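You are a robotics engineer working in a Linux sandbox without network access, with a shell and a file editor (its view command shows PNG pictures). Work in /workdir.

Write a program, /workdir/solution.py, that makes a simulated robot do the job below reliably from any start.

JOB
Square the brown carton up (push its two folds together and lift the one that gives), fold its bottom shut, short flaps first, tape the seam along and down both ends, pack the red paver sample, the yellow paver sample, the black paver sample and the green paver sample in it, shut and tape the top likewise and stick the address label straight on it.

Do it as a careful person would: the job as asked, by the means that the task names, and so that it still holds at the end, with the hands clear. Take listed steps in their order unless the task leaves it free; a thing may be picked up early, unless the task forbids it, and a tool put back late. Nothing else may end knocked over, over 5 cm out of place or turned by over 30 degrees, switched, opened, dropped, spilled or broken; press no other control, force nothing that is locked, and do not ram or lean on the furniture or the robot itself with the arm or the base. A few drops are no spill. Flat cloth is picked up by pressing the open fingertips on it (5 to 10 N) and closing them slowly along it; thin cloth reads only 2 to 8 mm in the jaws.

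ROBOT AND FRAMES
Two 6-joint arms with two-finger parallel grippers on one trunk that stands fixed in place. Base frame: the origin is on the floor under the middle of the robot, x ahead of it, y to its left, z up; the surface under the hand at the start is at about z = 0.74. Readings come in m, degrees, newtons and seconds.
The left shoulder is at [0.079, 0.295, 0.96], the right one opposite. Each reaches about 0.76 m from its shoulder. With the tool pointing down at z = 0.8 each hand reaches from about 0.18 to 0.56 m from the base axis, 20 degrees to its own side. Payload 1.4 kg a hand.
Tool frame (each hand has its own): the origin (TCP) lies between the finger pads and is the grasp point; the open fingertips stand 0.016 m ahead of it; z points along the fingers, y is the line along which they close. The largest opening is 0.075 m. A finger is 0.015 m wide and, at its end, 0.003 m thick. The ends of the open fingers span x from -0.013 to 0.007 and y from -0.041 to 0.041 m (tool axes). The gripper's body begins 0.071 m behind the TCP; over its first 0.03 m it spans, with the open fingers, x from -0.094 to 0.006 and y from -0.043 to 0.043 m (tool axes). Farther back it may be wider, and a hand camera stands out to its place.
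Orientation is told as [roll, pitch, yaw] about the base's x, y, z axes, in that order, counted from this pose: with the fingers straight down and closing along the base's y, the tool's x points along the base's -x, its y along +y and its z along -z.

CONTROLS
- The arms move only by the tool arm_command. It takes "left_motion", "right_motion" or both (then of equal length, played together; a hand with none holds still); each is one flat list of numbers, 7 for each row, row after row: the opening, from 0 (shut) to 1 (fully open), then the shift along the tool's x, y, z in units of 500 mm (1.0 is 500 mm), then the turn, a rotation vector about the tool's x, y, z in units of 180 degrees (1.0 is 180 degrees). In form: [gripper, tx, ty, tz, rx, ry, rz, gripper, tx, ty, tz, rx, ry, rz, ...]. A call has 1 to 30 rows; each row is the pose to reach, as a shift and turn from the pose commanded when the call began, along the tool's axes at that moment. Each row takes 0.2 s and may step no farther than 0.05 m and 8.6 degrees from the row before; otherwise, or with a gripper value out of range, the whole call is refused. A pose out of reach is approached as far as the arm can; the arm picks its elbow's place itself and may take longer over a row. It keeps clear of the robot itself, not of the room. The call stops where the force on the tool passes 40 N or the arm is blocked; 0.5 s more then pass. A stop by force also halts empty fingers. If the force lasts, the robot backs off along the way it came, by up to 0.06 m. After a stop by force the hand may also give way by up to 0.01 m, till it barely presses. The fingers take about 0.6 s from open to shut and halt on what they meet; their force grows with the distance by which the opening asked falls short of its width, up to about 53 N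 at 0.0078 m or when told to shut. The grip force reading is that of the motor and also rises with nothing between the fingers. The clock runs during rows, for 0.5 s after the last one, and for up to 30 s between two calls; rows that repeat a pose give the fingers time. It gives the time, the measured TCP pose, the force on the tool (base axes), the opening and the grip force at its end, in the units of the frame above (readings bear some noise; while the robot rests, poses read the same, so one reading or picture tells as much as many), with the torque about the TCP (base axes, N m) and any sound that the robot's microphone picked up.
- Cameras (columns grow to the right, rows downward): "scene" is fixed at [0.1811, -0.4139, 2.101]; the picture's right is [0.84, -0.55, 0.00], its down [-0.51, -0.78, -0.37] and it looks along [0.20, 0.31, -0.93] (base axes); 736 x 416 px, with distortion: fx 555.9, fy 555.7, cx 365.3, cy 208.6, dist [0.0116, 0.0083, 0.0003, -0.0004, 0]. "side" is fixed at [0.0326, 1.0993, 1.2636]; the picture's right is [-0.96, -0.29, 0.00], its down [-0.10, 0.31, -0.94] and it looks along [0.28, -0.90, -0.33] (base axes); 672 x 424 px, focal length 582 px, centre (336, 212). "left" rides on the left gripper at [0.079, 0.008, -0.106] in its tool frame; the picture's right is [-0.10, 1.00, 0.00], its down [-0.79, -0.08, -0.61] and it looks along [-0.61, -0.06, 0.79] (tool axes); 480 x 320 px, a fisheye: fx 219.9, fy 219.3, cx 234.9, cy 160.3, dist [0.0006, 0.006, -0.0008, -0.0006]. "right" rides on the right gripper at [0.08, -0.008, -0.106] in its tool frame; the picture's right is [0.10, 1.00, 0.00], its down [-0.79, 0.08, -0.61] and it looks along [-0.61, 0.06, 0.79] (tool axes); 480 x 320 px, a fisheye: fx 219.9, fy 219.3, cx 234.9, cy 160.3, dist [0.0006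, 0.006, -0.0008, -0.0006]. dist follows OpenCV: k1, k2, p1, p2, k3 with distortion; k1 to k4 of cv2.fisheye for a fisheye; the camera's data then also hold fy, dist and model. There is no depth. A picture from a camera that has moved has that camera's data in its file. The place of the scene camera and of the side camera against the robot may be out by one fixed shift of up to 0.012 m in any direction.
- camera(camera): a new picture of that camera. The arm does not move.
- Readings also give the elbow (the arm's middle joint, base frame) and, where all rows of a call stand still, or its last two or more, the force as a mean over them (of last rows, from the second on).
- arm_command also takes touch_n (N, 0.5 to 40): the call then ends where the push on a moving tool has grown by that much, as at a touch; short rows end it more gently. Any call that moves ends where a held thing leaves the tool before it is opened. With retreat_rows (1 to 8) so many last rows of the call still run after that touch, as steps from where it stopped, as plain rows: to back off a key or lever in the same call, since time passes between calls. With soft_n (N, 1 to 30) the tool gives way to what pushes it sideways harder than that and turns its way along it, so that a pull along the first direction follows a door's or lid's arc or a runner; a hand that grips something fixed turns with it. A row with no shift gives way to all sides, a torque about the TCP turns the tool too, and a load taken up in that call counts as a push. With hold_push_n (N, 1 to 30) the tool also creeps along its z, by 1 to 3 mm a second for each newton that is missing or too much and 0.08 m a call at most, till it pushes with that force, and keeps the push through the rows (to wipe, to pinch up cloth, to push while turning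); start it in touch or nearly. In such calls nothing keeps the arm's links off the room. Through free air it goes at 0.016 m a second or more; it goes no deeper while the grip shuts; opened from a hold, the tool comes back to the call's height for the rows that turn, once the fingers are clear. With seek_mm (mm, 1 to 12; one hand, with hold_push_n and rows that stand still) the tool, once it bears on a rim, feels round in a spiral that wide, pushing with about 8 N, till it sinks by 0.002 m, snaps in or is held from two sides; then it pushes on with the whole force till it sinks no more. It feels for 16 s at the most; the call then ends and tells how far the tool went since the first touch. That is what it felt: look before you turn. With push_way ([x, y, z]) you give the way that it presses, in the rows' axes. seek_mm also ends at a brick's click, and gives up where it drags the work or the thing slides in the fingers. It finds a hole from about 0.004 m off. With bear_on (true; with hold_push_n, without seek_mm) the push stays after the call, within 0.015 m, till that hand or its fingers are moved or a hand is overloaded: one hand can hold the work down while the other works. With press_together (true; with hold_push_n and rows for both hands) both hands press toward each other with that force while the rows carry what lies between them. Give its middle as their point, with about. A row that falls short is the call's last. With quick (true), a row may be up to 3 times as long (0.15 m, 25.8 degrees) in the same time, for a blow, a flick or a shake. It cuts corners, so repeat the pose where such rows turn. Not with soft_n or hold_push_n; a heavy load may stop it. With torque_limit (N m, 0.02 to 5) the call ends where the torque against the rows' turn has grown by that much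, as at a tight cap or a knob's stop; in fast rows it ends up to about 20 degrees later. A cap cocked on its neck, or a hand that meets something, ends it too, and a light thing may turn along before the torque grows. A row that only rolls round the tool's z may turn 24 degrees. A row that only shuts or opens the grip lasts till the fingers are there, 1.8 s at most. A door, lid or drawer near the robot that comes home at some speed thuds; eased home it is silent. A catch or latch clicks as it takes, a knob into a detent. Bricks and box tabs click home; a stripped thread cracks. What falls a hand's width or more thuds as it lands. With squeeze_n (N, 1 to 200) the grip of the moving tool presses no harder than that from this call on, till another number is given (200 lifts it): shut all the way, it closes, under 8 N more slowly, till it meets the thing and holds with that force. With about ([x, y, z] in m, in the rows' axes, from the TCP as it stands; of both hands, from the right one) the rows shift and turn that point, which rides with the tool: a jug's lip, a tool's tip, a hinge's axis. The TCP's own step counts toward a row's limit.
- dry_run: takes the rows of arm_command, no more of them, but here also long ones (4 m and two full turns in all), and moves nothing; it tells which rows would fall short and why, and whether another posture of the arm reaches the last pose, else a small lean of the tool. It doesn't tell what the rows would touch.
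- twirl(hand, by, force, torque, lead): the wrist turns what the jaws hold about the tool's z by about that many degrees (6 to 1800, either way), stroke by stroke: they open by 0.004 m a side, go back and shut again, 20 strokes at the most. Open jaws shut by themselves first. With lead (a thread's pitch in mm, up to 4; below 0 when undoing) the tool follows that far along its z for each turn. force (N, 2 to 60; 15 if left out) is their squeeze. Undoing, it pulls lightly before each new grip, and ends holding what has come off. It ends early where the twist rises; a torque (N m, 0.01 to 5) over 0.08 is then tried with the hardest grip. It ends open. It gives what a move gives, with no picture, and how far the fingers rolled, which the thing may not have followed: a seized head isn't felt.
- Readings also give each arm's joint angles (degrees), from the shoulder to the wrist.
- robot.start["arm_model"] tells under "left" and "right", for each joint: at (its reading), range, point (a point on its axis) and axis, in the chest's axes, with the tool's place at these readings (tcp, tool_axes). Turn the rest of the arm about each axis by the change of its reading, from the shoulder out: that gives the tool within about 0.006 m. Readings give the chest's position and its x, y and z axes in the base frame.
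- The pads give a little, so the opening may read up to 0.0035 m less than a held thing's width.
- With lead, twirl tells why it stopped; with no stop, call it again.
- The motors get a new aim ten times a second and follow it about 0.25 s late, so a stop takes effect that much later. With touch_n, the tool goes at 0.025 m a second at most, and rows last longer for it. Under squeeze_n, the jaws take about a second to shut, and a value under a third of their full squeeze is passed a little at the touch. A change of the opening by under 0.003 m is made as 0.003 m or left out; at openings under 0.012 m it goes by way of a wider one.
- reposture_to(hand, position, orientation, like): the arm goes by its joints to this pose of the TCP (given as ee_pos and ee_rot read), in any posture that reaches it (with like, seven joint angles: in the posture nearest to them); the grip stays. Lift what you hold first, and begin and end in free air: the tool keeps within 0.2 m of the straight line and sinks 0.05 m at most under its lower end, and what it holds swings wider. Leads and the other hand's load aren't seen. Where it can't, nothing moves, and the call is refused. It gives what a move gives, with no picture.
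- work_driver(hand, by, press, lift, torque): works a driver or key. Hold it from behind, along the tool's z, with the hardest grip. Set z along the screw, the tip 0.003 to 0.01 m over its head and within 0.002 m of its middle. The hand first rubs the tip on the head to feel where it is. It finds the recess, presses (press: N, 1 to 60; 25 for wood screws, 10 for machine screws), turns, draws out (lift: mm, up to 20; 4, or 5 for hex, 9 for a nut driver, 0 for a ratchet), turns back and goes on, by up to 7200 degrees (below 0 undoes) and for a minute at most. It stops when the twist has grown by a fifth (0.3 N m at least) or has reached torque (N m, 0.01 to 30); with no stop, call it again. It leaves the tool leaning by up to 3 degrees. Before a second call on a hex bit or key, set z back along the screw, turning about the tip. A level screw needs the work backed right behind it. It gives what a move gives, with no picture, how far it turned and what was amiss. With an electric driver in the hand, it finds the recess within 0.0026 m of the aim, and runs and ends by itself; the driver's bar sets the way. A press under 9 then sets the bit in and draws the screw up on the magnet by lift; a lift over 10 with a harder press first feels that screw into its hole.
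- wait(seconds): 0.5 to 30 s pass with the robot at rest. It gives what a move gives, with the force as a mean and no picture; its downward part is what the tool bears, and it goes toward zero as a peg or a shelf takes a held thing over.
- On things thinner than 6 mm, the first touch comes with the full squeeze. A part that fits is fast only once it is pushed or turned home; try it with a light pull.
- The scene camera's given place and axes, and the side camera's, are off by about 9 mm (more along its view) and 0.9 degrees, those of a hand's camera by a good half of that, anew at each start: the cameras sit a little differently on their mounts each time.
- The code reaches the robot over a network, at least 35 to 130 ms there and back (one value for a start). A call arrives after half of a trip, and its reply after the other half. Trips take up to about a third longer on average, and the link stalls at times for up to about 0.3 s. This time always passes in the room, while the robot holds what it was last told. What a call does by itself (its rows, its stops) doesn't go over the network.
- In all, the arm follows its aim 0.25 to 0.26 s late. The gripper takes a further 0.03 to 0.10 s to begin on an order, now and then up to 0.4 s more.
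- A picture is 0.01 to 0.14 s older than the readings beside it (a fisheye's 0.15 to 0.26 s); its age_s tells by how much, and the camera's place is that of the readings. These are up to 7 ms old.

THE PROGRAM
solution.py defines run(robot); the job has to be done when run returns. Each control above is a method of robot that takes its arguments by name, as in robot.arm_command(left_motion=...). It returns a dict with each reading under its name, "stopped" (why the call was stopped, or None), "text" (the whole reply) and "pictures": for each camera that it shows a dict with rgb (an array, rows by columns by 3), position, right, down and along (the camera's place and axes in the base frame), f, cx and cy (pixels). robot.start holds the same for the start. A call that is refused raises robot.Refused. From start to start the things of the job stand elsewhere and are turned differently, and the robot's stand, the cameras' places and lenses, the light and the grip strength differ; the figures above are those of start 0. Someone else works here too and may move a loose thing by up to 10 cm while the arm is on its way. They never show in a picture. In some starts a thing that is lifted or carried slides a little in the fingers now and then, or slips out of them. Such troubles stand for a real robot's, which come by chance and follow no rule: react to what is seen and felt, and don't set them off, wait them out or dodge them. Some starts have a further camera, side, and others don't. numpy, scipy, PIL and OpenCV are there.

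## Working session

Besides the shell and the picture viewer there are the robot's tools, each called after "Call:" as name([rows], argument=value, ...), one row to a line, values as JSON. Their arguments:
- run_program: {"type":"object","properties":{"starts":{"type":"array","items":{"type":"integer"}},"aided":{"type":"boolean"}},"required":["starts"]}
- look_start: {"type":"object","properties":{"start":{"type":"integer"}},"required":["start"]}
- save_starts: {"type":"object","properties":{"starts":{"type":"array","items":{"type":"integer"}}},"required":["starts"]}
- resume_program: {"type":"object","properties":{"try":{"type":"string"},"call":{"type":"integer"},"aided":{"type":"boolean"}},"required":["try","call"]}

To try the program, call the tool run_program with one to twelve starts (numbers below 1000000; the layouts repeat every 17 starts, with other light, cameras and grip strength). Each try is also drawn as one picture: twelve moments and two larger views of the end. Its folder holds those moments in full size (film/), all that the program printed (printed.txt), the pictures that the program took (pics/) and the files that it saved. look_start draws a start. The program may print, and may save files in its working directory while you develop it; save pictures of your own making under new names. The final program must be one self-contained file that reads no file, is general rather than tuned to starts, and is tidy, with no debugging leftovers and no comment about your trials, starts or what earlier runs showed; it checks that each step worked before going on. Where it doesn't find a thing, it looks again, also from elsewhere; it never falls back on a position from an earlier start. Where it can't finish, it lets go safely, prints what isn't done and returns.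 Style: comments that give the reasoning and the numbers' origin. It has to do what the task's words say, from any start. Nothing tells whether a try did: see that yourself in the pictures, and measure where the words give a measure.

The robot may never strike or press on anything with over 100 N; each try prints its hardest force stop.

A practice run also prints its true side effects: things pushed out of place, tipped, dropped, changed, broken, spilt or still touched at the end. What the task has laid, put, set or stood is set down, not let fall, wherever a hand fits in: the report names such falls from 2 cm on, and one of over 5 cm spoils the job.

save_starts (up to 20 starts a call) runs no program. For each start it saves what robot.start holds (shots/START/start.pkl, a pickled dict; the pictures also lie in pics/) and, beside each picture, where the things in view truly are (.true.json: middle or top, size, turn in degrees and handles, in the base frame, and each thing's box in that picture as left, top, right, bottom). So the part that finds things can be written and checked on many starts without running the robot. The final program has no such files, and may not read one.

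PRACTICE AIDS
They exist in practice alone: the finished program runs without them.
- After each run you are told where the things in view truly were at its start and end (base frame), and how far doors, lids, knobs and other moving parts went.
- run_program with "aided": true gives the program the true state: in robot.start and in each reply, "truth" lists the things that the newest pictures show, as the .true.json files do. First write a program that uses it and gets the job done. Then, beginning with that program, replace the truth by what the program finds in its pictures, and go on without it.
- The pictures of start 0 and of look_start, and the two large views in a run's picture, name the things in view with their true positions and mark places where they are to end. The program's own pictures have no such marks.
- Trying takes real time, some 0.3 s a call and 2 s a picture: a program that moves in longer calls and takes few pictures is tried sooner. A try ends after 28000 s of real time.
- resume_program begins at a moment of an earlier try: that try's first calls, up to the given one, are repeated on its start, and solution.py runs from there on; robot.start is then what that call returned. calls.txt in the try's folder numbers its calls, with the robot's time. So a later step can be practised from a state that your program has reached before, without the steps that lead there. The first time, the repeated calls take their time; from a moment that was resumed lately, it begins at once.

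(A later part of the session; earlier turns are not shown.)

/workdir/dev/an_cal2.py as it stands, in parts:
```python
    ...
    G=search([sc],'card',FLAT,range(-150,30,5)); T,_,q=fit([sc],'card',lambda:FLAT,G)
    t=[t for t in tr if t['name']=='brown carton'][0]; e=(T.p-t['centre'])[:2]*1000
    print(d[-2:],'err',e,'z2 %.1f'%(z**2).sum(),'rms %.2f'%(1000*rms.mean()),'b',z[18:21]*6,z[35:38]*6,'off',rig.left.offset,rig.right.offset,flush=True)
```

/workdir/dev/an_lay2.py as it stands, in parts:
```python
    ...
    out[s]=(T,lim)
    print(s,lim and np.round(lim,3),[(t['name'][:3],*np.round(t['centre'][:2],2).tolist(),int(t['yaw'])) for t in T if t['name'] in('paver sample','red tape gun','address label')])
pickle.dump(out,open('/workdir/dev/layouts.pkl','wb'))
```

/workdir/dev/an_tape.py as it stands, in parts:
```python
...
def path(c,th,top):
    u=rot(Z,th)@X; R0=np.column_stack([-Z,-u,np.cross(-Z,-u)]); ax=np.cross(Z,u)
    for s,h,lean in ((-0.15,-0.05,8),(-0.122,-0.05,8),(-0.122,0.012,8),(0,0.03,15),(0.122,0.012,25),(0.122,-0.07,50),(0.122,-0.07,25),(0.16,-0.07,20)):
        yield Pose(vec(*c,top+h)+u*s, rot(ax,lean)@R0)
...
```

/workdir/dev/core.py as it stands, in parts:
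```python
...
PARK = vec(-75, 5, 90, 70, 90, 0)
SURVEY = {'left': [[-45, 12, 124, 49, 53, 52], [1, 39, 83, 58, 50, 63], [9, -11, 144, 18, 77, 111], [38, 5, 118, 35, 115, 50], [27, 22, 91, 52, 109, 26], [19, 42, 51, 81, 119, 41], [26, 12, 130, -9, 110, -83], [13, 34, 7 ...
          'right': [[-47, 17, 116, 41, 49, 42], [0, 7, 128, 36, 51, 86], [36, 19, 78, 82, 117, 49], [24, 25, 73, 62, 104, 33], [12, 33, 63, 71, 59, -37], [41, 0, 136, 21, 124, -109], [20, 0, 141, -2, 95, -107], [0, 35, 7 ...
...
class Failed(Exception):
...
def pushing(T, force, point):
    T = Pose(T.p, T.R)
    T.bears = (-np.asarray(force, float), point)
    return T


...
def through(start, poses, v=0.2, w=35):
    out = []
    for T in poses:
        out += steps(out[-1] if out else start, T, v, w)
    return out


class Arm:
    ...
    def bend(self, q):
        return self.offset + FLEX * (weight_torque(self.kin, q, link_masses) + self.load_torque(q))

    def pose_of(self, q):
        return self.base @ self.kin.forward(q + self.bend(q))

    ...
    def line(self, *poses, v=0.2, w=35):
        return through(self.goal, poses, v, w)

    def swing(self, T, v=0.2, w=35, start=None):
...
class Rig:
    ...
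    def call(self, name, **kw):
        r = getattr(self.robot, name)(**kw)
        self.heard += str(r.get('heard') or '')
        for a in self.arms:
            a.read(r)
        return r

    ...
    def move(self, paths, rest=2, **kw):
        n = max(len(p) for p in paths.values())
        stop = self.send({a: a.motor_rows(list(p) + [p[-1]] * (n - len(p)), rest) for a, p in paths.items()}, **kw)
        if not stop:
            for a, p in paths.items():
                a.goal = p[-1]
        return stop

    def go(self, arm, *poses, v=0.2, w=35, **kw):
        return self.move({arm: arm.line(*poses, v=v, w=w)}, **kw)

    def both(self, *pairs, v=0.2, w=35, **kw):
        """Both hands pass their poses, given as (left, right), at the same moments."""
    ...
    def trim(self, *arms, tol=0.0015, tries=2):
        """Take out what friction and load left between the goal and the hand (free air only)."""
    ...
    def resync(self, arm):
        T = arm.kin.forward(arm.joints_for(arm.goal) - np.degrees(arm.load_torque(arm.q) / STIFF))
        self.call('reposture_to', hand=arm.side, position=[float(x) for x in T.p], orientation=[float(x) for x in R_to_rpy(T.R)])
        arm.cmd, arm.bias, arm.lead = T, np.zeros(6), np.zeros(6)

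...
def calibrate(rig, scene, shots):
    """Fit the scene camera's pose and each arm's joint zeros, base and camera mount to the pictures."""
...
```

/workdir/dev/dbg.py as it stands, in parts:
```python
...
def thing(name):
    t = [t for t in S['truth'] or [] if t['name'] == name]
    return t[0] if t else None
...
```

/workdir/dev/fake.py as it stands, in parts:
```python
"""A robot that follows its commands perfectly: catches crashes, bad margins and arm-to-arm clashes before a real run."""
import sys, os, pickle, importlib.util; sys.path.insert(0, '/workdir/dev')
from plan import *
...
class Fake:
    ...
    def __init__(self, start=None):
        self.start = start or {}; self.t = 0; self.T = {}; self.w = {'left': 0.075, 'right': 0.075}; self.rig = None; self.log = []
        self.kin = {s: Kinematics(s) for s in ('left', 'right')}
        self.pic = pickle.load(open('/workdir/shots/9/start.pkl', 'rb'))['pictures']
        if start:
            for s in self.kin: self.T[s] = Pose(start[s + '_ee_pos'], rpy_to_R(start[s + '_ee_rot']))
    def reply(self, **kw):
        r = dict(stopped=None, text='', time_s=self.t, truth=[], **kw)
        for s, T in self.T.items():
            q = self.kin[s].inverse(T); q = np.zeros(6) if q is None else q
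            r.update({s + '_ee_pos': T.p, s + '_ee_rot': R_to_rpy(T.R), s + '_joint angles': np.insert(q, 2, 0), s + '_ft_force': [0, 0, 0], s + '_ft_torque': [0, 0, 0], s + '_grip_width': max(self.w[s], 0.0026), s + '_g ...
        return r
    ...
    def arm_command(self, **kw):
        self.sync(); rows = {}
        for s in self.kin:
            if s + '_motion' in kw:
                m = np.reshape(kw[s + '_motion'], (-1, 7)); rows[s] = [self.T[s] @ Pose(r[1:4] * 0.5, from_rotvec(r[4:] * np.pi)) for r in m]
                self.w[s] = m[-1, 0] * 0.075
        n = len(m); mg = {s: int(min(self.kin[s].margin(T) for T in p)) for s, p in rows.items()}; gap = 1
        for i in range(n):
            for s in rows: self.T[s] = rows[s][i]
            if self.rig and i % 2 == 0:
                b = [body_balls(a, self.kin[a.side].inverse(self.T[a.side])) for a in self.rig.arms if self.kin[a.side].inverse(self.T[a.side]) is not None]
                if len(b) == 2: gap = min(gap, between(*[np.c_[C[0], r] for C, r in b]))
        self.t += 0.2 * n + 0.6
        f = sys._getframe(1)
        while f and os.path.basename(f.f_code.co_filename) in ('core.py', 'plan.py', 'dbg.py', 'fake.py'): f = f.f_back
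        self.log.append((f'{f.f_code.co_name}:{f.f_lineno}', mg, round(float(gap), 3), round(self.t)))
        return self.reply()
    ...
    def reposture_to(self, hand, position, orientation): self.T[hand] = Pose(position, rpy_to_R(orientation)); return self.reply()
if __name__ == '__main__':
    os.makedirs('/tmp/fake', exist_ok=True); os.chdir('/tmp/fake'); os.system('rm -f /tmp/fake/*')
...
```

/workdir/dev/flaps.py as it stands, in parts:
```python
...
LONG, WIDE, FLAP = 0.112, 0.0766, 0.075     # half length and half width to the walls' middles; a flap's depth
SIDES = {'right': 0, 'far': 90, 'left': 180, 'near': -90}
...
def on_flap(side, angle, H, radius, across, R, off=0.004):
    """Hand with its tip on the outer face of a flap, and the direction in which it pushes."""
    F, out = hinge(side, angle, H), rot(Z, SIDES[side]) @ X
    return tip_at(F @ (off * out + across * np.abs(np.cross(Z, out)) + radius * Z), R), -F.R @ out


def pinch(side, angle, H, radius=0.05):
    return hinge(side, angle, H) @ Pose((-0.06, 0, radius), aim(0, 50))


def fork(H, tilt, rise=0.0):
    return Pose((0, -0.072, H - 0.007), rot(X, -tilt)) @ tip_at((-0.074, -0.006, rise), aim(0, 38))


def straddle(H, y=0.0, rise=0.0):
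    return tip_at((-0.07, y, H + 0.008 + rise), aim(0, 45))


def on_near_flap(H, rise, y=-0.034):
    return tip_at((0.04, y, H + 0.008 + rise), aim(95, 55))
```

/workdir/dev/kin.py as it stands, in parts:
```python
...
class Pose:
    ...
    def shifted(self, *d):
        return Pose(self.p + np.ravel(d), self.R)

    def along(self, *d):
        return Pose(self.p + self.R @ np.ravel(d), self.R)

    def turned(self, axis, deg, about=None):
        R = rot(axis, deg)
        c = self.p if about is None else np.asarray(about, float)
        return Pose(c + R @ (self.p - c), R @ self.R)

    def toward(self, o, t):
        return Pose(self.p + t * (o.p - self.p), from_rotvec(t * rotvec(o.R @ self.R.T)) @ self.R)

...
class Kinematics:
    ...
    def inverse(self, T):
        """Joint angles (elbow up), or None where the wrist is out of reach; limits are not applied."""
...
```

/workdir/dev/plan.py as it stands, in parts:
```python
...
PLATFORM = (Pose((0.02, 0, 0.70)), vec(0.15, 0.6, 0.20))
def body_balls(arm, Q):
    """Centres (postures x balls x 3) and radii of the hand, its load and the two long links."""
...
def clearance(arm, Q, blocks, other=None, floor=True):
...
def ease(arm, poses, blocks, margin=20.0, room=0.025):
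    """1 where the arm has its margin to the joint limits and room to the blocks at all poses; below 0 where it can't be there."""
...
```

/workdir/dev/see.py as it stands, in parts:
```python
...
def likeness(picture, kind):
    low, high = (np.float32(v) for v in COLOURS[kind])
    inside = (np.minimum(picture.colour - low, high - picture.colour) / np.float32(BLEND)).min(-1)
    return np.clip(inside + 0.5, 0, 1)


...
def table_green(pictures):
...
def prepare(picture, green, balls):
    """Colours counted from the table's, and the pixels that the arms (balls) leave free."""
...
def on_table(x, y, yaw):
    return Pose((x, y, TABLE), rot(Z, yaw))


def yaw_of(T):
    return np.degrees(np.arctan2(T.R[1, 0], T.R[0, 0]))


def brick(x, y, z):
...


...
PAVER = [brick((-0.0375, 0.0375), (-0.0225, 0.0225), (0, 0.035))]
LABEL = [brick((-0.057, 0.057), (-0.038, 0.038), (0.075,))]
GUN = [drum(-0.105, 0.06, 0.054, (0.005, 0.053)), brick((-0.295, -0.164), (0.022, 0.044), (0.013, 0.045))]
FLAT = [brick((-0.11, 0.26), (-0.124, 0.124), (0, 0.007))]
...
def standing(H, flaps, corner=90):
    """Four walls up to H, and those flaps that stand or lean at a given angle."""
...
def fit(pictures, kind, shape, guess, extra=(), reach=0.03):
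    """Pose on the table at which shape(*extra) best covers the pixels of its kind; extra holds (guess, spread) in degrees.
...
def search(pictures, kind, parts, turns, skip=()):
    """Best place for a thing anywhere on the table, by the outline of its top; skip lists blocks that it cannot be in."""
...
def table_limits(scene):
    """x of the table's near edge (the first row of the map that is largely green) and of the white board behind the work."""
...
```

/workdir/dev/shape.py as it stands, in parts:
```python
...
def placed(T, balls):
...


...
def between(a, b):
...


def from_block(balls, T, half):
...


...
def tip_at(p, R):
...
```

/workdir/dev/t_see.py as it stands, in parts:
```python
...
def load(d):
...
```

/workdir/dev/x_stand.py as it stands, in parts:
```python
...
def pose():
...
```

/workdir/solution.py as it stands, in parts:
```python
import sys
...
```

```bash
cd /workdir; cat > dev/job.py <<'E'
from see import *

PAVERS = ('red', 'yellow', 'black', 'green')
# Colour, shape and the turns at which to search for each loose thing.
THINGS = {'label': ('white', LABEL, range(-64, 65, 8)), 'carton': ('card', FLAT, range(-150, 30, 5)), 'gun': ('gun', GUN, range(-60, 100, 6)),
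          **{name: (name, PAVER, range(0, 180, 12)) for name in PAVERS}}
LOOKOUTS = [vec(j, 0, 95, 85, 90, 0) for j in (-40, 0, 30)]
BOTTOM, TOP = 0.171, 0.098
ALL_UP = dict.fromkeys(SIDES, 0)
TIP_END = brick((-0.0105, 0.0045), (-0.003, 0.003), (0.016,)) - TIP

ROLLER = Pose((0, 0, 0.029))
GRIP_A = ROLLER @ Pose((-0.21, 0.033, -0.004), DOWN)
GRIP_B = ROLLER @ Pose((-0.178, 0.033, -0.004), rot(Y, -20) @ rot(Z, 180) @ DOWN)
GUN_UP = np.column_stack([-Z, X, -Y])


def block(T, x, y, z):
    low, high = np.transpose([x, y, z])
    return T @ Pose((low + high) / 2), (high - low) / 2


def outline(x, y):
    """A rectangle on the table as small balls."""
    return np.array([(a, b, 0.004, 0.0) for a in np.linspace(*x, 13) for b in np.linspace(*y, 9)])


def gap_to(balls, blocks):
    return min(from_block(balls, T, half).min() for T, half in blocks)


def best(options, score):
    scores = [score(o) for o in options]
    return options[int(np.argmax(scores))], max(scores)


def fold_poses(F):
    """Hands at the two folds of the flat carton F, as functions of the way out from the fold, the height and the push."""
    def left(out, up=0.002, f=0):
        return pushing(F @ tip_at((-0.114 - out, 0, up), aim(0, 52, -90)), F.R @ vec(f, 0, -(2 + 0.1 * f) * (f > 0)), TIP)

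    def right(out, up=0.003, f=0):
        return pushing(F @ tip_at((0.265 + out, 0, up), aim(90, 68)), F.R @ vec(-f, 0, 0), TIP)
    return left, right


def vee(F, corner, f=0, out=0.0, up=0.0):
    """Open jaws astride the carton's upper right edge, the tube being opened to that corner angle."""
    R, a = rot(Y, 18) @ aim(90, 68), np.radians(corner)
    edge = vec(0.113 + 0.15 * np.cos(a) + out, 0, 0.008 + 0.15 * np.sin(a) + up)
    finger = min((R @ vec(-0.003, y, 0.015) for y in (-0.031, 0.031)), key=lambda p: p[0])
    return pushing(F @ Pose(edge - 0.06 * X - finger, R), F.R @ vec(-1.5 * (f > 0), 0, -f), TIP)


def tipping(start, end, tilt, pitch, bend=None, lift=0.0):
    """Hand on the upper bottom flap while the tube goes over from lying at start to standing at end."""
    a = np.radians(tilt)
    middle = start.toward(end, tilt / 90).shifted(0, 0, 0.077 * np.cos(a) + 0.123 * np.sin(a) + lift)
    flap = rot(X, -(pitch - tilt if bend is None else bend)) @ vec(0, -0.055, 0)
    return middle @ Pose(rot(X, -tilt) @ (vec(-0.035, -0.048, 0.075) + flap), rot(X, -pitch) @ rot(Z, -50) @ aim(90, 0, 90))


TIPPING = ((15, 42, 0), (30, 55, 0.005), (45, 66, 0.01), (60, 77, 0.01), (75, 88, 0.015), (90, 97, 0.025), (90, 90, 0.006))


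def on_edge(arm, F, spot, style, out=0.0, f=0.0):
    """Shut fingertips on the table at an edge of the flat carton; spot is (point, inward), style is aim() counted from the arm's heading."""
    p, n = F @ spot[0], F.R @ spot[1]
    d = p - arm.kin.base
    R = aim(np.degrees(np.arctan2(d[1], d[0])) + style[0], *style[1:])
    end = TIP_END @ R.T
    return pushing(tip_at(p - n * ((end @ n).max() + out) - Z * end[:, 2].min(), R), f * n - 1.5 * Z * (f > 0), TIP)


def in_box(B, side, y, z, tilt, dip):
    return B @ Pose((0.058, side * y, z), rot(X, side * tilt) @ aim(0, dip))


class Job:
    def __init__(self, robot):
        self.rig = Rig(robot)
        self.at, self.green, self.held = {}, {}, {}
        self.box, self.H, self.bulk = None, BOTTOM, None

    # ---- Seeing ----

    def balls(self):
        return np.concatenate([np.c_[C[0], r] for C, r in (body_balls(a, a.q + a.bend(a.q) - a.offset) for a in self.rig.arms)])

    def look(self, *arms):
        return [prepare(self.rig.look(c), self.green[c], self.balls()) for c in ('scene', *(a.side for a in arms))]

    def views(self, arms):
        """Pictures from where the hands are, and then, for as long as more are wanted, from elsewhere."""
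        yield self.look(*arms)
        for q in LOOKOUTS:
            for arm in self.rig.arms:
                if arm not in self.held:
                    self.travel(arm, arm.pose_of(q))
                    yield self.look(arm)
                    self.park(arm)

    def spot_in(self, pictures, name):
        kind, parts, turns = THINGS[name]
        skip = self.blocks_of('label')[:1] if name == 'black' else ()     # the feeder is as dark as that paver
        for anywhere in (False, True)[name not in self.at:]:
            guess = search(pictures, kind, parts, turns, skip) if anywhere else self.at[name]
            facing = sorted(pictures, key=lambda p: p.fisheye * np.linalg.norm(p.pose.inv() @ (guess @ parts[0].mean(0)) - 0.2 * Z))
            T, _, share = fit(facing[:3], kind, lambda: parts, guess)
            if share > 0.7:
                self.at[name] = T
                return True
        return False

    def find(self, name, *arms):
        """Look where a loose thing lies now; true if that is about where it was thought to be."""
        before = self.at.get(name)
        for i, pictures in enumerate(self.views(arms)):
            if self.spot_in(pictures, name):
                return i == 0 and before is not None and (np.array(before.gap(self.at[name])) < (0.02, 12)).all()
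        raise Failed('cannot find the %s' % name)

    def see_box(self, flaps, *arms, corner=None):
        """Bring the standing box's pose up to date; flaps tells the angles of those that are not shut."""
        extra = [(flaps.get('far', 0), 4), (corner or 90, 8 if corner else 0.1)]

        def shape(far, angle):
            return standing(self.H, {**flaps, 'far': far} if flaps else {}, angle)
        T, (_, angle), share = fit(self.look(*arms), 'card', shape, self.box, extra)
        if share < 0.85:
            raise Failed('the carton is not standing where it should')
        moved, self.box = self.box.gap(T)[0], T
        return angle if corner else moved

    # ---- Moving about ----

    def blocks_of(self, name):
        T = self.at[name]
        if name == 'label':     # the feeder, and the label that stands out of it
            return [block(T, (-0.036, 0.088), (-0.061, 0.061), (0, 0.075)), block(T, (-0.057, 0), (-0.038, 0.038), (0.07, 0.077))]
        if name == 'gun':
            return [block(T, (-0.16, -0.05), (0.005, 0.115), (0, 0.058)), block(T, (-0.295, 0.012), (-0.012, 0.046), (0, 0.05))]
        points = THINGS[name][1][0]
        return [block(T, *np.transpose([points.min(0), points.max(0)]))]

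    def blocks(self, *skip):
        out = [block(Pose(), (self.wall, self.wall + 0.3), (-0.9, 0.6), (0, TABLE + 0.2))]
        out += [b for name in self.at if name not in skip for b in self.blocks_of(name)]
        return out + ([block(self.box, *self.bulk)] if self.box and 'box' not in skip else [])

    def travel(self, arm, T, *then, v=0.1, skip=()):
        arm.bias = np.zeros(6)
        if travel(self.rig, arm, T, self.blocks(*skip), *then, v=v):
            raise Failed('the %s hand ran into something' % arm.side)

    def park(self, arm):
        self.travel(arm, arm.pose_of(PARK))

    def box_size(self, height):
        self.bulk = ((-LONG - 0.003, LONG + 0.003), (-WIDE - 0.003, WIDE + 0.003), (0, height))

    # ---- Taking stock ----

    def survey(self):
        rig = self.rig
        rig.park()
        for a in rig.arms:
            rig.resync(a)
        taken = [(rig.look('scene'), 'scene', self.balls())]
        for i in range(9):
            rig.move({a: a.swing(a.pose_of(vec(*SURVEY[a.side][i]))) for a in rig.arms})
            taken += [(rig.look(a.side), a.side, self.balls()) for a in rig.arms]
        rig.park()
        shots = {c: [p for p, camera, _ in taken if camera == c] for c in ('scene', 'left', 'right')}
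        if calibrate(rig, shots['scene'][0], {a: shots[a.side] for a in rig.arms}) < 3:
            raise Failed('the hand cameras cannot be matched with the scene camera')
        self.green = {c: table_green(pictures) for c, pictures in shots.items()}
        pictures = [prepare(p, self.green[camera], balls) for p, camera, balls in taken]
        self.edge, self.wall = table_limits(pictures[0])
        for name in THINGS:
            if not self.spot_in([pictures[0]] + (shots['right'] if name == 'gun' else []), name):
                self.find(name)
        self.gun_home = self.at['gun']

    def choose_places(self):
        """Where the box is to stand, and where the flat carton is to lie to be opened."""
        L, R = self.rig.arms
        fixed = self.blocks('carton', 'gun', *PAVERS)
        body = outline((-LONG, LONG), (-WIDE, WIDE)) + (0, 0, 0.07, 0)

        def standing_room(B):
            packing = [in_box(B, s, 0.036, 0.04, 16, 52) for s in (-1, 1)] + [in_box(B, 1, 0, 0.225, 0, 46)]
            return (min(gap_to(placed(B, body), fixed) / 0.06, (B.p[0] - self.edge - 0.085) / 0.04, ease(L, packing, [], 12))
                    - 3 * np.linalg.norm(B.p[:2] - (0.41, -0.08)))
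        self.spot = best([on_table(x, y, -52) for x in np.arange(0.36, 0.47, 0.01) for y in np.arange(-0.2, -0.04, 0.01)], standing_room)[0]
        # Bent over, the tube leans 0.08 m beyond its left fold.
        leaning = outline((-0.19, 0.26), (-0.124, 0.124)) + (0, 0, 0.07, 0)

        def opening_room(F):
            room = min(gap_to(placed(F, leaning), fixed) / 0.02, ((F @ (0.26 * X))[0] - self.edge) / 0.08, ((F @ (-0.11 * X))[0] - self.edge) / 0.05)
            if room < 0.2:
                return room - 9
            left, right = fold_poses(F)
            lifting = [tipping(F, self.spot, *pose) for pose in ((0, 30, 0), (0, 30), (45, 66))]
            return (min(room, ease(L, [left(0.025), left(0)] + lifting, fixed), ease(R, [right(0), vee(F, 40), vee(F, 148)], fixed))
                    - 1.5 * F.gap(self.at['carton'])[0] - abs(yaw_of(F) + 78) / 150)
        self.flat_spot = best([on_table(x, y, yaw) for x in np.arange(0.33, 0.48, 0.02) for y in np.arange(-0.21, -0.06, 0.02) for yaw in (-90, -80, -70, -60)], opening_room)[0]

    def carton_way(self):
        """Poses of the flat carton from where it lies to its spot: sliding first, turning first or both at once, whichever has more room."""
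        middle = Pose((0.075, 0, 0))
        a, b = self.at['carton'] @ middle, self.flat_spot @ middle
        fixed, sheet = self.blocks('carton', 'gun', *PAVERS), outline((-0.11, 0.26), (-0.124, 0.124))
        vias = [a.toward(b, 0.5), Pose(b.p, a.R), Pose(a.p, b.R), Pose(b.p - 0.03 * X, a.R)]
        ways = [[T @ middle.inv() for T in [a] + through(a, (via, b), 0.1, 30)] for via in vias]
        return best(ways, lambda way: sum(min(gap_to(placed(F, sheet), fixed) - 0.015, 0) for F in way[1:]) - 1e-4 * len(way))[0]

    # ---- Picking and placing ----

    def take(self, arm, name, choose):
        """Pick a thing up; choose() gives the grip in the thing's frame and the opening. Returns the grip."""
        rig = self.rig
        width, mass, middle, balls = ((0.022, 0.4, vec(-0.12, 0.045, 0.029), placed(ROLLER, GUN_BALLS)) if name == 'gun' else
                                      (0.045, 0.27, 0.0175 * Z, np.array([(x, 0, 0.0175, 0.03) for x in (-0.02, 0.02)])))
        for _ in range(5):
            grip, arm.opening = choose()
            self.travel(arm, (self.at[name] @ grip).shifted(0, 0, 0.06))
            if not self.find(name, arm):
                continue
            T = self.at[name] @ grip
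            rig.go(arm, T.shifted(0, 0, 0.045), v=0.1)
            rig.trim(arm)
            rig.go(arm, T, v=0.08)
            if arm.at.p[2] - T.p[2] < 0.012:
                rig.trim(arm)
                rig.grip(arm, 0, rows=4)
                if abs(arm.width - width) < 0.004:
                    arm.load, arm.carried, arm.bias = (mass, grip.inv() @ middle), placed(grip.inv(), balls), np.zeros(6)
                    self.held[arm] = name, grip, width, self.at.pop(name)
                    rig.go(arm, T.shifted(0, 0, 0.06), v=0.1)
                    if self.holds(arm):
                        return grip
            self.release(arm, 1.0)
            rig.go(arm, T.shifted(0, 0, 0.08), v=0.1)
            self.find(name, arm)
        raise Failed('cannot get hold of the %s' % name)

    def holds(self, arm):
        return abs(arm.width - self.held[arm][2]) < 0.008

    def release(self, arm, opening):
        if arm in self.held:
            name, _, _, self.at[name] = self.held[arm][0], *self.held.pop(arm)[1:]
        arm.load, arm.carried, arm.bias = (0.0, 0 * Z), np.zeros((0, 4)), np.zeros(6)
        self.rig.grip(arm, opening, rows=4)

    def put(self, arm, place):
        name, grip = self.held[arm][:2]
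        T = place @ grip
        self.travel(arm, T.shifted(0, 0, 0.055))
        self.rig.trim(arm)
        self.rig.go(arm, T.shifted(0, 0, -0.002), v=0.06)
        self.release(arm, 0.7 if name == 'gun' else 0.85)
        self.at[name] = place
        self.rig.go(arm, T.shifted(0, 0, 0.07), v=0.12)
        self.find(name, arm)

    def paver_grip(self, arm, name, dips, P=None):
        """The easiest grip across a paver, its opening and how easy it is."""
        P, blocks, before = P or self.at[name], self.blocks(name), arm.opening

        def easy(option):
            azimuth, dip, arm.opening = option
            T = P @ Pose((0, 0, 0.0255), aim(azimuth, dip))
            return ease(arm, [T, T.shifted(0, 0, 0.06)], blocks, 12, 0.008) - dip / 500 + arm.opening / 2 - 0.45
        (azimuth, dip, opening), score = best([(a, d, o) for a in (0, 180) for d in dips for o in (0.9, 0.76)], easy)
        arm.opening = before
        return Pose((0, 0, 0.0255), aim(azimuth, dip)), opening, score

    def move_paver(self, name, keep_out):
        """Put a paver where it is out of the way and easy for the left hand; the right one fetches what the left cannot."""
        L, R = self.rig.arms
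        dips = (46, 52, 60, 70, 80, 90)
        arm, score = best([L, R], lambda a: self.paver_grip(a, name, dips)[2] + 0.3 * (a is L))
        if score < 0:
            raise Failed('no hand can reach the %s paver' % name)
        scene = self.look()[0]
        other = scene.free * (1 - likeness(scene, 'table')) * (1 - likeness(scene, THINGS[name][0]))
        others = self.blocks(name)
        grip = self.take(arm, name, lambda: self.paver_grip(arm, name, dips)[:2])
        foot = outline((-0.0375, 0.0375), (-0.0225, 0.0225))

        def fits(P):
            balls = placed(P, foot)
            room = min(gap_to(balls, others) / 0.035, (balls[:, 0].min() - self.edge) / 0.015, 1)
            if room < 0.3:
                return room - 9
            bare = 1 - 4 * scene.sample(other, placed(P, foot * (1.5, 2, 0, 1))[None, :, :3]).mean() - max(P.p[1] - 0.36, 0) * 30
            aside = min(between(balls, keep_out) / 0.02, 1) if len(keep_out) else 1
            reach = min(ease(arm, [P @ grip], others, 12, 0.008), max(ease(L, [P @ Pose(grip.p, aim(azimuth, 55))], others, 12, 0.008) for azimuth in (0, 180)))
            return min(room, bare, reach) + 0.5 * aside - np.linalg.norm(P.p[:2] - (0.4, 0.25))
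        carried, opening, arm.carried, arm.opening = arm.carried, arm.opening, np.zeros((0, 4)), 0.85
        heading = yaw_of(Pose(R=grip.R @ DOWN))
        place = best([on_table(x, y, yaw - heading) for x in np.arange(0.24, 0.61, 0.02) for y in np.arange(0.0, 0.39, 0.02) for yaw in (-35, 0, 35)], fits)[0]
        arm.carried, arm.opening = carried, opening
        self.put(arm, place)
        if arm is R:
            self.park(R)

    def make_room(self):
        """Clear the pavers off the carton's way, and lay the gun aside, turned as the grip for taping needs it."""
        L, R = self.rig.arms
        self.choose_places()
        way = self.carton_way()
        # The sheet itself, the left hand's place at the fold, and the box with its drift.
        keep_out = np.concatenate([placed(F, np.r_[outline((-0.11, 0.26), (-0.124, 0.124)) + (0, 0, 0, 0.012), [(-0.15, 0, 0, 0.04)]]) for F in way]
                                  + [placed(self.flat_spot, np.array([(-0.17, y, 0, 0.04) for y in (-0.07, 0, 0.07)])), placed(self.spot, outline((-LONG, LONG), (-WIDE, WIDE)) + (0, 0, 0, 0.04))])
        for _ in range(7):
            name, depth = best(PAVERS, lambda n: -gap_to(keep_out, self.blocks_of(n)))
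            if depth < 0:
                break
            self.move_paver(name, keep_out)
        self.park(L)
        sheets = np.concatenate([placed(F, outline((-0.11, 0.26), (-0.124, 0.124))) for F in way])
        y = min(-0.53, sheets[:, 1].min() - 0.085)
        self.gun_spot = on_table(min(0.44, self.wall - 0.19), y, 50) @ Pose((0.105, -0.06, 0))
        self.take(R, 'gun', lambda: (GRIP_A, 0.7))
        self.put(R, self.gun_spot)

    # ---- Squaring ----

    def slide_carton(self):
        """Carry the flat carton to its spot between two fingertips, at the folds or, where those are out of reach, at the flaps' edges."""
        rig, arms = self.rig, self.rig.arms
        pairs = [((-0.11 * X, X), (0.26 * X, -X))] + [((vec(s, 0.124, 0), -Y), (vec(s, -0.124, 0), Y)) for s in (0.075, 0.0)]
        styles = [(a, d, r) for a in (-60, -30, 0, 30, 60) for d in (48, 60, 75) for r in (-90, -45, 0, 45, 90)]
        for a in arms:
            a.opening = 0
        for _ in range(7):
            self.find('carton')
            d, turn = self.at['carton'].gap(self.flat_spot)
            if d < 0.015 and turn < 5:
                return
            way, blocks = self.carton_way(), self.blocks('carton')

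            def stride(arm, spot, style):
                """How many poses of the way the hand can follow, plus how easily; the tip's back corner is too slick to hold."""
                worst = ease(arm, [on_edge(arm, way[0], spot, style, 0.018).shifted(0, 0, z) for z in (0, 0.05)], blocks, 12, 0.012)
                for i, F in enumerate(way):
                    T = on_edge(arm, F, spot, style)
                    push = T.R.T @ F.R @ spot[1]
                    now = min(worst, ease(arm, [T], blocks, 12, 0.012), 1 + 4 * push[0], 1 + 4 * push[2], (T.p[0] - self.edge) / 0.02)
                    if now < 0.35:
                        return i + max(worst, 0) * 0.9
                    worst = now
                return len(way) + 0.9 * worst
            plans = [[(spot, *best(styles, lambda s: stride(a, spot, s))) for a, spot in zip(arms, pair)] for pair in pairs]
            plan, reach = best(plans, lambda p: min(p[0][2], p[1][2]) - 0.95 * (p is not plans[0]))
            way = way[:int(min(plan[0][2], plan[1][2]))]
            if len(way) < 2:
                raise Failed('the hands cannot reach two edges of the flat carton')

            def hands(F, out=0.0, f=0.0, up=0.0):
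                poses = [on_edge(a, F, spot, style, out, f) for a, (spot, style, _) in zip(arms, plan)]
                return [T.shifted(0, 0, up) for T in poses] if up else poses
            for a, T in zip(arms, hands(way[0], 0.018, up=0.05)):
                self.travel(a, T)
            if not self.find('carton', *arms) or self.at['carton'].gap(way[0])[0] > 0.008:
                continue
            rig.both(hands(way[0], 0.018), hands(way[0], 0.002), *[hands(F, 0, 5) for F in way], v=0.06, w=15)
            rig.both(hands(way[-1], 0.002), hands(way[-1], 0.018), hands(way[-1], 0.018, up=0.06), v=0.1)
            self.at['carton'] = way[-1]
        raise Failed('cannot slide the flat carton into reach')

    def square_up(self):
        """Push the folds together and lift the right one, then bend the tube well past square so that it stays open."""
        rig, (L, R) = self.rig, self.rig.arms
        for _ in range(4):
            self.slide_carton()
            F = self.at['carton']
            left, right = fold_poses(F)
            self.travel(L, left(0.02, 0.06))
            self.travel(R, right(0.02, 0.06))
            if not self.find('carton', L, R):
                continue
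            F = self.at['carton']
            left, right = fold_poses(F)

            def arc(corner, f=0):
                a = np.radians(corner)
                return right(-0.15 * (1 - np.cos(a)), 0.15 * np.sin(a) - 0.002, f)
            rig.both((left(0.02), right(0.02)), (left(0), right(0)), (left(0, f=3), right(0, f=3)), v=0.05)
            rig.both((left(0, f=8), right(0, 0.018, 8)), (left(0, f=24), right(0, 0.018, 24)), v=0.04)
            rig.both(*[(left(0, f=f), arc(a, f)) for a, f in ((5, 14), (15, 12), (20, 7), (30, 5), (50, 3), (70, 2), (90, 2))], v=0.05)
            rig.go(R, arc(70), arc(50), arc(35), arc(35).shifted(F.R @ vec(0.03, 0, 0.03)), arc(35).shifted(F.R @ vec(0.03, 0, 0.08)), v=0.1)
            T, (corner,), share = fit(self.look(R), 'card', lying, F, [(32, 15)])
            if corner > 15:
                break
            rig.go(L, left(0.02), left(0.02, 0.06), v=0.1)
        else:
            raise Failed('the carton does not open')
        R.opening = 0.8
        rig.go(R, vee(F, corner, 0, 0.02, 0.05), vee(F, corner, 0, 0.02, 0.004), *[vee(F, a, up=0.002) for a in np.linspace(corner, 88, 6)], vee(F, 92, 6), v=0.08)
        rig.go(L, left(0.026, 0.004), left(0.156, 0.17))
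        rig.go(R, *[vee(F, a, 3) for a in np.linspace(100, 148, 6)], v=0.07)
        rig.go(R, *[vee(F, a, 1) for a in (135, 120, 105)], vee(F, 92, up=0.003), vee(F, 88, 0, 0.02, 0.05), v=0.08)
        del self.at['carton']
        self.box, self.bulk = F, ((-0.115, 0.17), (-0.124, 0.124), (0, 0.155))
        self.park(R)

    def stand_up(self):
        """Take the upper bottom flap and tip the tube over onto its top flaps, so that the bottom is up."""
        rig, L = self.rig, self.rig.left
        for _ in range(3):
            self.box, (corner,), share = fit(self.look(L), 'card', lying, self.box, [(75, 10)])
            start = self.box.along(0.075 * np.cos(np.radians(corner)), 0, 0)
            self.corner = corner
            # The near wall stays put when the short flap squares the tube, so that is what goes to the spot.
            end = self.spot.turned(Z, 5).along(WIDE * np.cos(np.radians(corner)), 0, 0)
            T = tipping(start, end, 0, 30, 0, 0.008)
            L.opening = 0.8
            self.travel(L, T.along(0, 0, -0.06), T)
            L.opening = 0.3
            rig.go(L, tipping(start, end, 0, 30, 18), v=0.05)
            L.opening = 0
            rig.go(L, tipping(start, end, 0, 30), v=0.03)
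            if L.width > 0.0015:
                break
            rig.grip(L, 0.8)
            rig.go(L, T.along(0, 0, -0.08))
        else:
            raise Failed('cannot get hold of the bottom flap')
        rig.go(L, *[tipping(start, end, tilt, pitch, lift=lift) for tilt, pitch, lift in TIPPING], v=0.1)
        rig.grip(L, 0.4)
        rig.go(L, L.goal.along(0, 0, -0.03).shifted(0, 0, 0.05))
        self.box = end
        self.box_size(BOTTOM + FLAP)

    # ---- Shutting ----

    def on_box(self, T, force=0 * Z, point=TIP):
        return pushing(self.box @ T, self.box.R @ np.asarray(force, float), point)

    def at_flap(self, side, angle, radius, across, R, f=0, off=0.004, brace=0 * Z):
        T, inward = on_flap(side, angle, self.H, radius, across, R, off)
        return self.on_box(T, f * inward + brace)

    def fold_short_flaps(self):
        rig, (L, R), H, P, F = self.rig, self.rig.arms, self.H, self.on_box, self.at_flap
        corner = np.radians(self.see_box({**ALL_UP, 'far': -5 * (H == BOTTOM)}, L, corner=self.corner if H == BOTTOM else 88))
        self.box = self.box.along(-WIDE * np.cos(corner), WIDE * (1 - np.sin(corner)), 0)
        L.opening, R.opening = 0.6, 0
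        self.travel(L, P(pinch('near', 0, H, 0.11)), P(pinch('near', 0, H)))
        rig.grip(L, 0)
        if L.width < 0.0015:
            raise Failed('the left hand missed the near flap')
        push, hold, other = aim(120, 60, 25), aim(125, 57, 12), aim(20, 58, -75)
        self.travel(R, F('right', 0, 0.055, -0.04, push, off=0.04))
        rig.go(R, *[F('right', a, 0.055, -0.04, push, f) for a, f in ((0, 0), (15, 2), (30, 3), (45, 3), (60, 3), (70, 3))], v=0.06)
        rig.go(R, F('right', 45, 0.055, -0.04, push), F('right', 25, 0.06, -0.04, push, off=0.01), F('right', 25, 0.055, 0.035, hold, off=0.015), v=0.1)
        rig.go(R, *[F('right', a, r, 0.035, hold, f) for a, r, f in ((40, 0.05, 1), (60, 0.048, 3), (80, 0.045, 4), (103, 0.042, 6))], v=0.06)
        rig.grip(L, 0.3)
        rig.go(L, P(pinch('near', 0, H, 0.11)), v=0.12)
        L.opening = 0
        rig.go(L, F('left', 0, 0.11, -0.03, other, off=0.03), F('left', 0, 0.057, -0.02, other, off=0.025), v=0.12)
        self.see_box({**ALL_UP, 'right': 100})
        rig.both(*[(F('left', a, r, -0.02, other, f), F('right', 103, 0.042, 0.035, hold, 6, brace=-brace * X)) for a, r, f, brace in
                   ((0, 0.057, 0, 0), (15, 0.057, 3, 2), (30, 0.055, 4, 2), (50, 0.052, 4, 1.5), (70, 0.048, 4, 0.5), (90, 0.044, 5, 0), (107, 0.042, 6, 0))], v=0.05)
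        rig.go(L, *[F('left', a, 0.045, -0.02, other) for a in (80, 55)], F('left', 50, 0.045, -0.02, other).shifted(0, 0, 0.07), v=0.1)

    def fold_long_flaps(self):
        rig, (L, R), H, P, F = self.rig, self.rig.arms, self.H, self.on_box, self.at_flap
        hold = aim(125, 57, 12)
        L.opening = 0.45
        rig.go(L, P(fork(H, 0, 0.11)), v=0.12)
        self.see_box({**ALL_UP, 'right': 100, 'left': 55}, L)
        rig.both((P(fork(H, 0, 0.10)), F('right', 103, 0.042, 0.035, hold, 6)), (P(fork(H, 0, 0.055)), F('right', 103, 0.042, 0.035, hold, 6)), v=0.08)
        rig.grip(L, 0.17)
        rig.go(L, P(fork(H, 0, 0.02), -2 * Z), P(fork(H, 0), -5 * Z), v=0.05)
        if L.at.gap(L.goal)[0] > 0.02:
            raise Failed('the left short flap does not go down')
        rig.go(L, P(fork(H, 30), -6 * Z), w=15)
        if L.at.gap(L.goal)[0] > 0.025:
            raise Failed('the near flap jams')
        rig.go(R, F('right', 80, 0.045, 0.035, hold), F('right', 80, 0.045, 0.035, hold).shifted(0, 0, 0.10), v=0.12)
        rig.go(L, P(fork(H, 48), -6 * Z), w=15)
        rig.go(R, P(on_near_flap(H, 0.085, -0.045)), P(on_near_flap(H, 0.055)), v=0.12)
        rig.go(R, P(on_near_flap(H, 0.025), -5 * Z), v=0.04)
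        rig.grip(L, 0.25)
        rig.go(L, P(fork(H, 48, 0.022)), P(fork(H, 48, 0.037)).along(0, 0, -0.07), v=0.07)
        rig.go(R, P(on_near_flap(H, 0.012), -8 * Z), P(on_near_flap(H, -0.002, -0.03), -13 * Z), v=0.04)
        if R.at.p[2] - R.goal.p[2] > 0.015:
            raise Failed('the near flap does not go down')

        def far(angle, radius=0.05, f=0):
            return P(pinch('far', angle, H, radius), -f * Z, 0 * Z)
        L.opening = 0.7
        rig.go(L, L.goal.shifted(0, 0, 0.04), far(0, 0.12), v=0.12)
        self.see_box({'far': -3}, L)
        rig.go(L, far(0, 0.11), far(0), v=0.12)
        rig.grip(L, 0)
        if L.width < 0.0015:
            raise Failed('the left hand missed the far flap')
        rig.go(L, *[far(a, f=3) for a in (10, 30, 50, 70)], w=18)
        if L.at.gap(L.goal)[0] > 0.025:
            raise Failed('the far flap jams')
        rig.go(L, far(50), far(37))
        rig.grip(L, 0.3)
        rig.go(L, far(37, 0.11))
        L.opening = 0.6

        def astride(y, rise, sideways=0, f=0):
            return P(straddle(H, y, rise), vec(0, -sideways, -f))
        rig.go(L, astride(0.022, 0.085), astride(0.022, 0.055), v=0.1)
        rig.go(L, astride(0.018, 0.042, 1.5, 2), astride(0.004, 0.025, 2.5, 6), astride(0, 0.01, 1, 9), astride(0, 0, 0, 12), v=0.04)
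        rig.move({R: R.line(R.goal.along(0, 0, -0.08), v=0.1), L: L.line(astride(0, 0, 0, 17))})
        if abs(L.at.p[2] - L.goal.p[2]) > 0.015:
            raise Failed('the long flaps do not lie flat')
        self.box_size(H + 0.006)

    def shut(self):
        self.fold_short_flaps()
        self.fold_long_flaps()

    # ---- Taping ----

    def tape(self):
        rig, (L, R), H = self.rig, self.rig.arms, self.H
        grip = ROLLER.inv() @ self.take(R, 'gun', lambda: (GRIP_B, 0.7))

        def gun(x, z, lean, fx=0.0, fz=0.0):
            return self.on_box(Pose((x, 0, H + z), rot(Y, -lean) @ GUN_UP) @ grip, (fx, 0, fz), grip.inv().p)

        def lay(*poses):
            rig.heard = ''
            rig.go(R, *poses, v=0.04)
            return 'rip' in rig.heard
        self.travel(R, gun(0.165, -0.034, 3))
        self.see_box({}, R)
        rig.go(R, gun(0.145, -0.034, 3), v=0.05)
        rig.trim(R)
        laid = [lay(gun(0.127, -0.034, 3), gun(0.124, -0.034, 3, -5.5), gun(0.124, -0.01, 3, -5.5, 0.5))]
        laid += [lay(gun(0.123, 0.002, 5, -4, 1), gun(0.12, 0.011, 8, -2, 0.5), gun(0.111, 0.015, 10, -1, -2), gun(0.1, 0.013, 15, -0.5, -7), gun(0.02, 0.013, 15, -0.5, -7))]
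        rig.go(L, Pose(L.goal.p, L.goal.R), L.goal.along(0, 0, -0.05), v=0.08)
        if H == BOTTOM:     # the empty box would slide from the roller at the last wall
            L.opening = 0
            steady = tip_at((-0.088, 0.058, H + 0.005), aim(-45, 33, -60))
            self.travel(L, self.on_box(steady.shifted(0, 0, 0.03)), self.on_box(steady), self.on_box(steady, -14 * Z), v=0.05)
        else:
            self.travel(L, L.pose_of(LOOKOUTS[1]))
        laid += [lay(gun(0, 0.013, 20, -0.5, -6.5), gun(-0.1, 0.013, 42, -0.5, -6.5))]
        rig.go(R, gun(-0.108, 0.014, 44, 0, -1), gun(-0.132, 0.012, 47), gun(-0.134, -0.016, 48), v=0.04)
        laid += [lay(gun(-0.124, -0.016, 48, 2), gun(-0.122, -0.016, 48, 6), gun(-0.122, -0.04, 48, 6, -0.3))]
        rig.heard = ''
        rig.go(R, gun(-0.135, -0.04, 46), gun(-0.225, -0.03, 46), v=0.05)
        cut = 'snap' in rig.heard
        rig.go(R, gun(-0.225, 0.05, 40), v=0.1)
        if H == BOTTOM:
            rig.go(L, self.on_box(steady), self.on_box(steady).along(0, 0, -0.06), v=0.1)
        self.put(R, self.gun_spot)
        self.taped = laid, cut

    # ---- Turning over ----

    def turn_over(self):
        """Between two fingertips below its centre of mass the box swings over by its own weight."""
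        rig, (L, R) = self.rig, self.rig.arms

        def tips(B, z, out=0.0, f=0.0):
            return [pushing(B @ tip_at((s * (0.116 + out), 0.003, z), R3), B.R @ vec(-s * f, 0, 0), TIP) for s, R3 in ((-1, aim(12, 50, -95)), (1, aim(135, 40, 50)))]
        self.see_box({}, L)
        L.opening = R.opening = 0
        for arm, T in zip(rig.arms, tips(self.box, 0.093, 0.03)):
            self.travel(arm, T)
        B, end = self.box, self.spot
        rig.both(tips(B, 0.093, 0.015))
        rig.trim(L, R)
        rig.both(tips(B, 0.093, 0.002), tips(B, 0.093, 0, 8), v=0.04)
        rig.both(tips(B, 0.14, 0, 8), v=0.03)
        rig.call('wait', seconds=2)
        rig.both(tips(end, 0.14, 0, 8), v=0.06, w=15)
        rig.both(tips(end, 0.078, 0, 8), v=0.04)
        rig.both(tips(end, 0.078), tips(end, 0.08, 0.03), v=0.05)
        self.box, self.H = end, TOP
        self.box_size(TOP + FLAP)
        self.park(R)
        self.travel(L, in_box(end, 1, 0, 0.25, 0, 46).shifted(end.R @ vec(-0.1, 0, 0)))
        self.see_box(ALL_UP, L)

    # ---- Packing ----

    def pack(self, name):
        rig, L = self.rig, self.rig.left
        layer, side = divmod(PAVERS.index(name), 2)
        side, dips = 1 - 2 * side, (52, 60, 68)
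        self.find(name)
        for _ in range(3):
            if self.paver_grip(L, name, dips)[2] < 0.1:
                self.move_paver(name, placed(self.box, outline((-LONG, LONG), (-WIDE, WIDE)) + (0, 0, 0, 0.04)))
        grip = self.take(L, name, lambda: self.paver_grip(L, name, dips)[:2])
        held_dip = np.degrees(np.arcsin(-grip.R[2, 2]))
        dip = min(held_dip, 56)
        low = 0.036 + 0.035 * layer + 0.035 * np.sin(np.radians(held_dip - dip))

        def at(y, z, tilt=0, dip=dip):
            return in_box(self.box, side, y, z, tilt, dip)
        self.travel(L, at(0, 0.225, 0, 46))
        self.see_box(ALL_UP)
        rig.go(L, at(0, 0.215, 0, 46), v=0.08)
        rig.trim(L)
        rig.go(L, at(0, 0.17, 0, 50), at(0.005, 0.135, 3), at(0.036, low + 0.04, 16), v=0.08)
        rig.trim(L)
        rig.go(L, at(0.036, low, 16), v=0.05)
        self.release(L, 0.7)
        del self.at[name]
        rig.go(L, at(0.03, low + 0.04, 16), at(0.005, 0.135, 3), at(0, 0.17, 0, 50), at(0, 0.225, 0, 46), v=0.1)

    # ---- The label ----

    def label(self):
        rig, (L, R), P = self.rig, self.rig.arms, self.on_box
        H = TOP + 0.002
        self.park(R)
        self.see_box({})
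        L.opening = 0.4
        self.find('label')
        for _ in range(4):
            def at(x, up=0.0):
                return self.at['label'] @ tip_at((x, 0, 0.075 + up), aim(0, dip, roll))

            def easy(style):
                poses = [self.at['label'] @ tip_at((x, 0, z), aim(0, *style)) for x, z in ((-0.075, 0.085), (-0.038, 0.075))]
                return ease(L, poses, self.blocks('label'), 12, 0.012) - style[0] / 100 + style[1] / 1000
            dip, roll = best([(d, r) for d in (28, 36, 44, 52) for r in (90, -90)], easy)[0]
            self.travel(L, at(-0.08, 0.015))
            if self.find('label', L):
                break
        rig.go(L, at(-0.07, 0.003), v=0.05)
        rig.trim(L)
        rig.go(L, at(-0.038), v=0.05)
        rig.trim(L)
        rig.grip(L, 0, rows=5)
        rig.go(L, at(-0.038, 0.015), at(-0.05, 0.04), v=0.03)
        rig.go(L, at(-0.10, 0.10), v=0.06)
        L.carried = np.array([(0, 0, z, 0.04) for z in (0.04, 0.08)])

        def hanging(h):
            """The hand h over the top, so placed that the label's free end stays on its mark."""
            return P(tip_at((0.058 - np.sqrt(0.097 ** 2 - min(h, 0.064) ** 2), 0.032, H + h), aim(0, 28, roll)))

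        def dab(x, up=0.0, f=0.0):
            return P(tip_at((x, 0.028, H + 0.002 + up), aim(130, 55, 15)), -f * Z)
        self.travel(L, hanging(0.11))
        R.opening = 0
        self.travel(R, dab(0.11, 0.08))
        rig.go(L, hanging(0.075), v=0.06)
        rig.trim(L)
        rig.go(L, *[hanging(h) for h in (0.064, 0.055, 0.045, 0.03, 0.018, 0.006)], v=0.03)
        L.carried = np.zeros((0, 4))
        for x in (0.045, 0.015, -0.015, -0.045):
            rig.go(R, dab(x, 0.02), dab(x), dab(x, f=7), v=0.06)
            if x == 0.015:
                rig.grip(L, 0.12)
                rig.go(L, hanging(0.009).shifted(self.box.R @ vec(-0.035, 0, 0)), v=0.02)
                rig.go(L, L.goal.along(0, 0, -0.07).shifted(0, 0, 0.03))
            rig.go(R, dab(x), dab(x, 0.02), v=0.06)
        rig.go(R, dab(0.0, 0.08))

    def tidy(self):
        L, R = self.rig.arms
        self.park(L)
        self.take(R, 'gun', lambda: (GRIP_A, 0.7))
        self.put(R, self.gun_home)
        self.park(R)

    def steps(self):
        return [('look the table over', self.survey), ('make room', self.make_room), ('square the carton up', self.square_up),
                ('stand it bottom up', self.stand_up), ('fold the bottom shut', self.shut), ('tape the bottom', self.tape),
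                ('turn the carton upright', self.turn_over), *[('pack the %s paver' % name, lambda name=name: self.pack(name)) for name in PAVERS],
                ('fold the top shut', self.shut), ('tape the top', self.tape), ('stick the label on', self.label), ('put the tape gun back', self.tidy)]
E
cat > dev/dry.py <<'E'
"""Offline run of the whole job on the known layouts with a perfect robot and perfect sight."""
import sys, pickle, time, traceback; sys.path.insert(0, '/workdir/dev')
import job, dbg
from job import *
from fake import Fake
LAY = pickle.load(open('/workdir/dev/layouts.pkl', 'rb'))
GUESS = {9: (0.24, 0.72), 13: (0.24, 0.72), 14: (0.31, 0.78), 15: (0.21, 0.68), 16: (0.25, 0.72)}
class Pic:
    free = np.ones((2, 2), np.float32); colour = np.zeros((2, 2, 3), np.float32)
    def sample(self, im, P): return np.zeros(P.shape[:-1])
class Bot(Fake):
    def reply(self, **kw):
        r = super().reply(**kw)
        for s in self.T:
            if self.w[s] < 1e-6 and getattr(self, 'job', None):
                f = sys._getframe(1); name = None
                while f:
                    if f.f_code.co_name == 'take' and f.f_locals['arm'].side == s: name = f.f_locals['name']
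                    f = f.f_back
                a = getattr(self.job.rig, s); name = name or (a in self.job.held and self.job.held[a][0])
                if name: r[s + '_grip_width'] = 0.022 if name == 'gun' else 0.045
        return r
    def sync(self): pass
    def arm_command(self, **kw):
        r = super().arm_command(**kw)
        f = sys._getframe(1)
        while f and (not f.f_code.co_filename.endswith('job.py') or f.f_code.co_name in ('travel', 'park', 'release', 'lay')): f = f.f_back
        j = self.job; g = 1
        if hasattr(j, 'wall'):
            fixed = j.blocks('box', 'carton', 'gun', *PAVERS) if f.f_code.co_name != 'label' else j.blocks('box', 'carton', 'gun', 'label', *PAVERS)
            g = min(clearance(a, a.kin.inverse(self.T[a.side]), fixed + [PLATFORM], floor=False)[0] for a in j.rig.arms if a.side + '_motion' in kw)
        self.log[-1] = (f'{f.f_code.co_name}:{f.f_lineno}',) + self.log[-1][1:] + (round(float(g), 3),)
        r['heard'] = 'rip snap'
        return r
class Dry(Job):
    def look(self, *a): return [Pic()]
    def find(self, name, *a): return True
    def see_box(self, flaps, *a, corner=None): return corner or 0
    def survey(self):
        T, lim = LAY[self.lay]; self.edge, self.wall = lim or GUESS[self.lay]; p = list(PAVERS)
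        self.at['gun'] = on_table(0.53, -0.57, 10).along(0.1415, -0.051, 0)
        for t in T:
            x, y = t['centre'][:2]
            if t['name'] == 'paver sample': self.at[p.pop(0)] = on_table(x, y, t['yaw'] + 90)
            if t['name'] == 'address label': self.at['label'] = on_table(x, y, t['yaw'] + 90)
            if t['name'] == 'brown carton': self.at['carton'] = on_table(x, y, t['yaw'])
            if t['name'] == 'red tape gun': self.at['gun'] = on_table(x, y, t['yaw']).along(0.1415, -0.051, 0)
        self.gun_home = self.at['gun']; self.rig.park()
job.fit = lambda pictures, kind, shape, guess, extra=(), **k: (guess, [e[0] for e in extra], 1)
def dry(lay, verbose=True):
    bot = Bot(pickle.load(open('/workdir/shots/9/start.pkl', 'rb'))); j = Dry(bot); j.lay = lay; bot.job, bot.rig = j, j.rig; t0 = time.time(); err = ''
    try:
        for name, step in j.steps(): step()
    except Failed as e: err = 'FAILED %s: %s' % (name, e)
    except Exception: err = traceback.format_exc()[-700:]
    f = lambda T: '(%.2f %.2f %.0f)' % (*T.p[:2], yaw_of(T))
    bad = {}
    for n, m, gap, t, g in bot.log:
        for k, v, lim in [(s[0], v, 10) for s, v in m.items()] + [('gap', int(gap * 1000), 20), ('fix', int(g * 1000), 10)]:
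            if v < lim: bad[n + k] = min(v, bad.get(n + k, 99))
    print(lay, f(j.spot), f(j.flat_spot), 't', round(bot.t), 'cpu', round(time.time() - t0), 'puts', sum(l[0].startswith('put') for l in bot.log) // 4, 'slides', sum(l[0].startswith('slide') for l in bot.log), ' '.join(f'{k}={v}' for k, v in bad.items()), err, flush=True)
    return bot, j
if __name__ == '__main__':
    for lay in map(int, sys.argv[1:]): dry(lay)
E
cd dev; python dry.py 9 0 3
```

```text
Traceback (most recent call last):
  File "/workdir/dev/dry.py", line 64, in <module>
    for lay in map(int, sys.argv[1:]): dry(lay)
                                       ~~~^^^^^
  File "/workdir/dev/dry.py", line 58, in dry
    for n, m, gap, t, g in bot.log:
        ^^^^^^^^^^^^^^^
ValueError: not enough values to unpack (expected 5, got 4)
```

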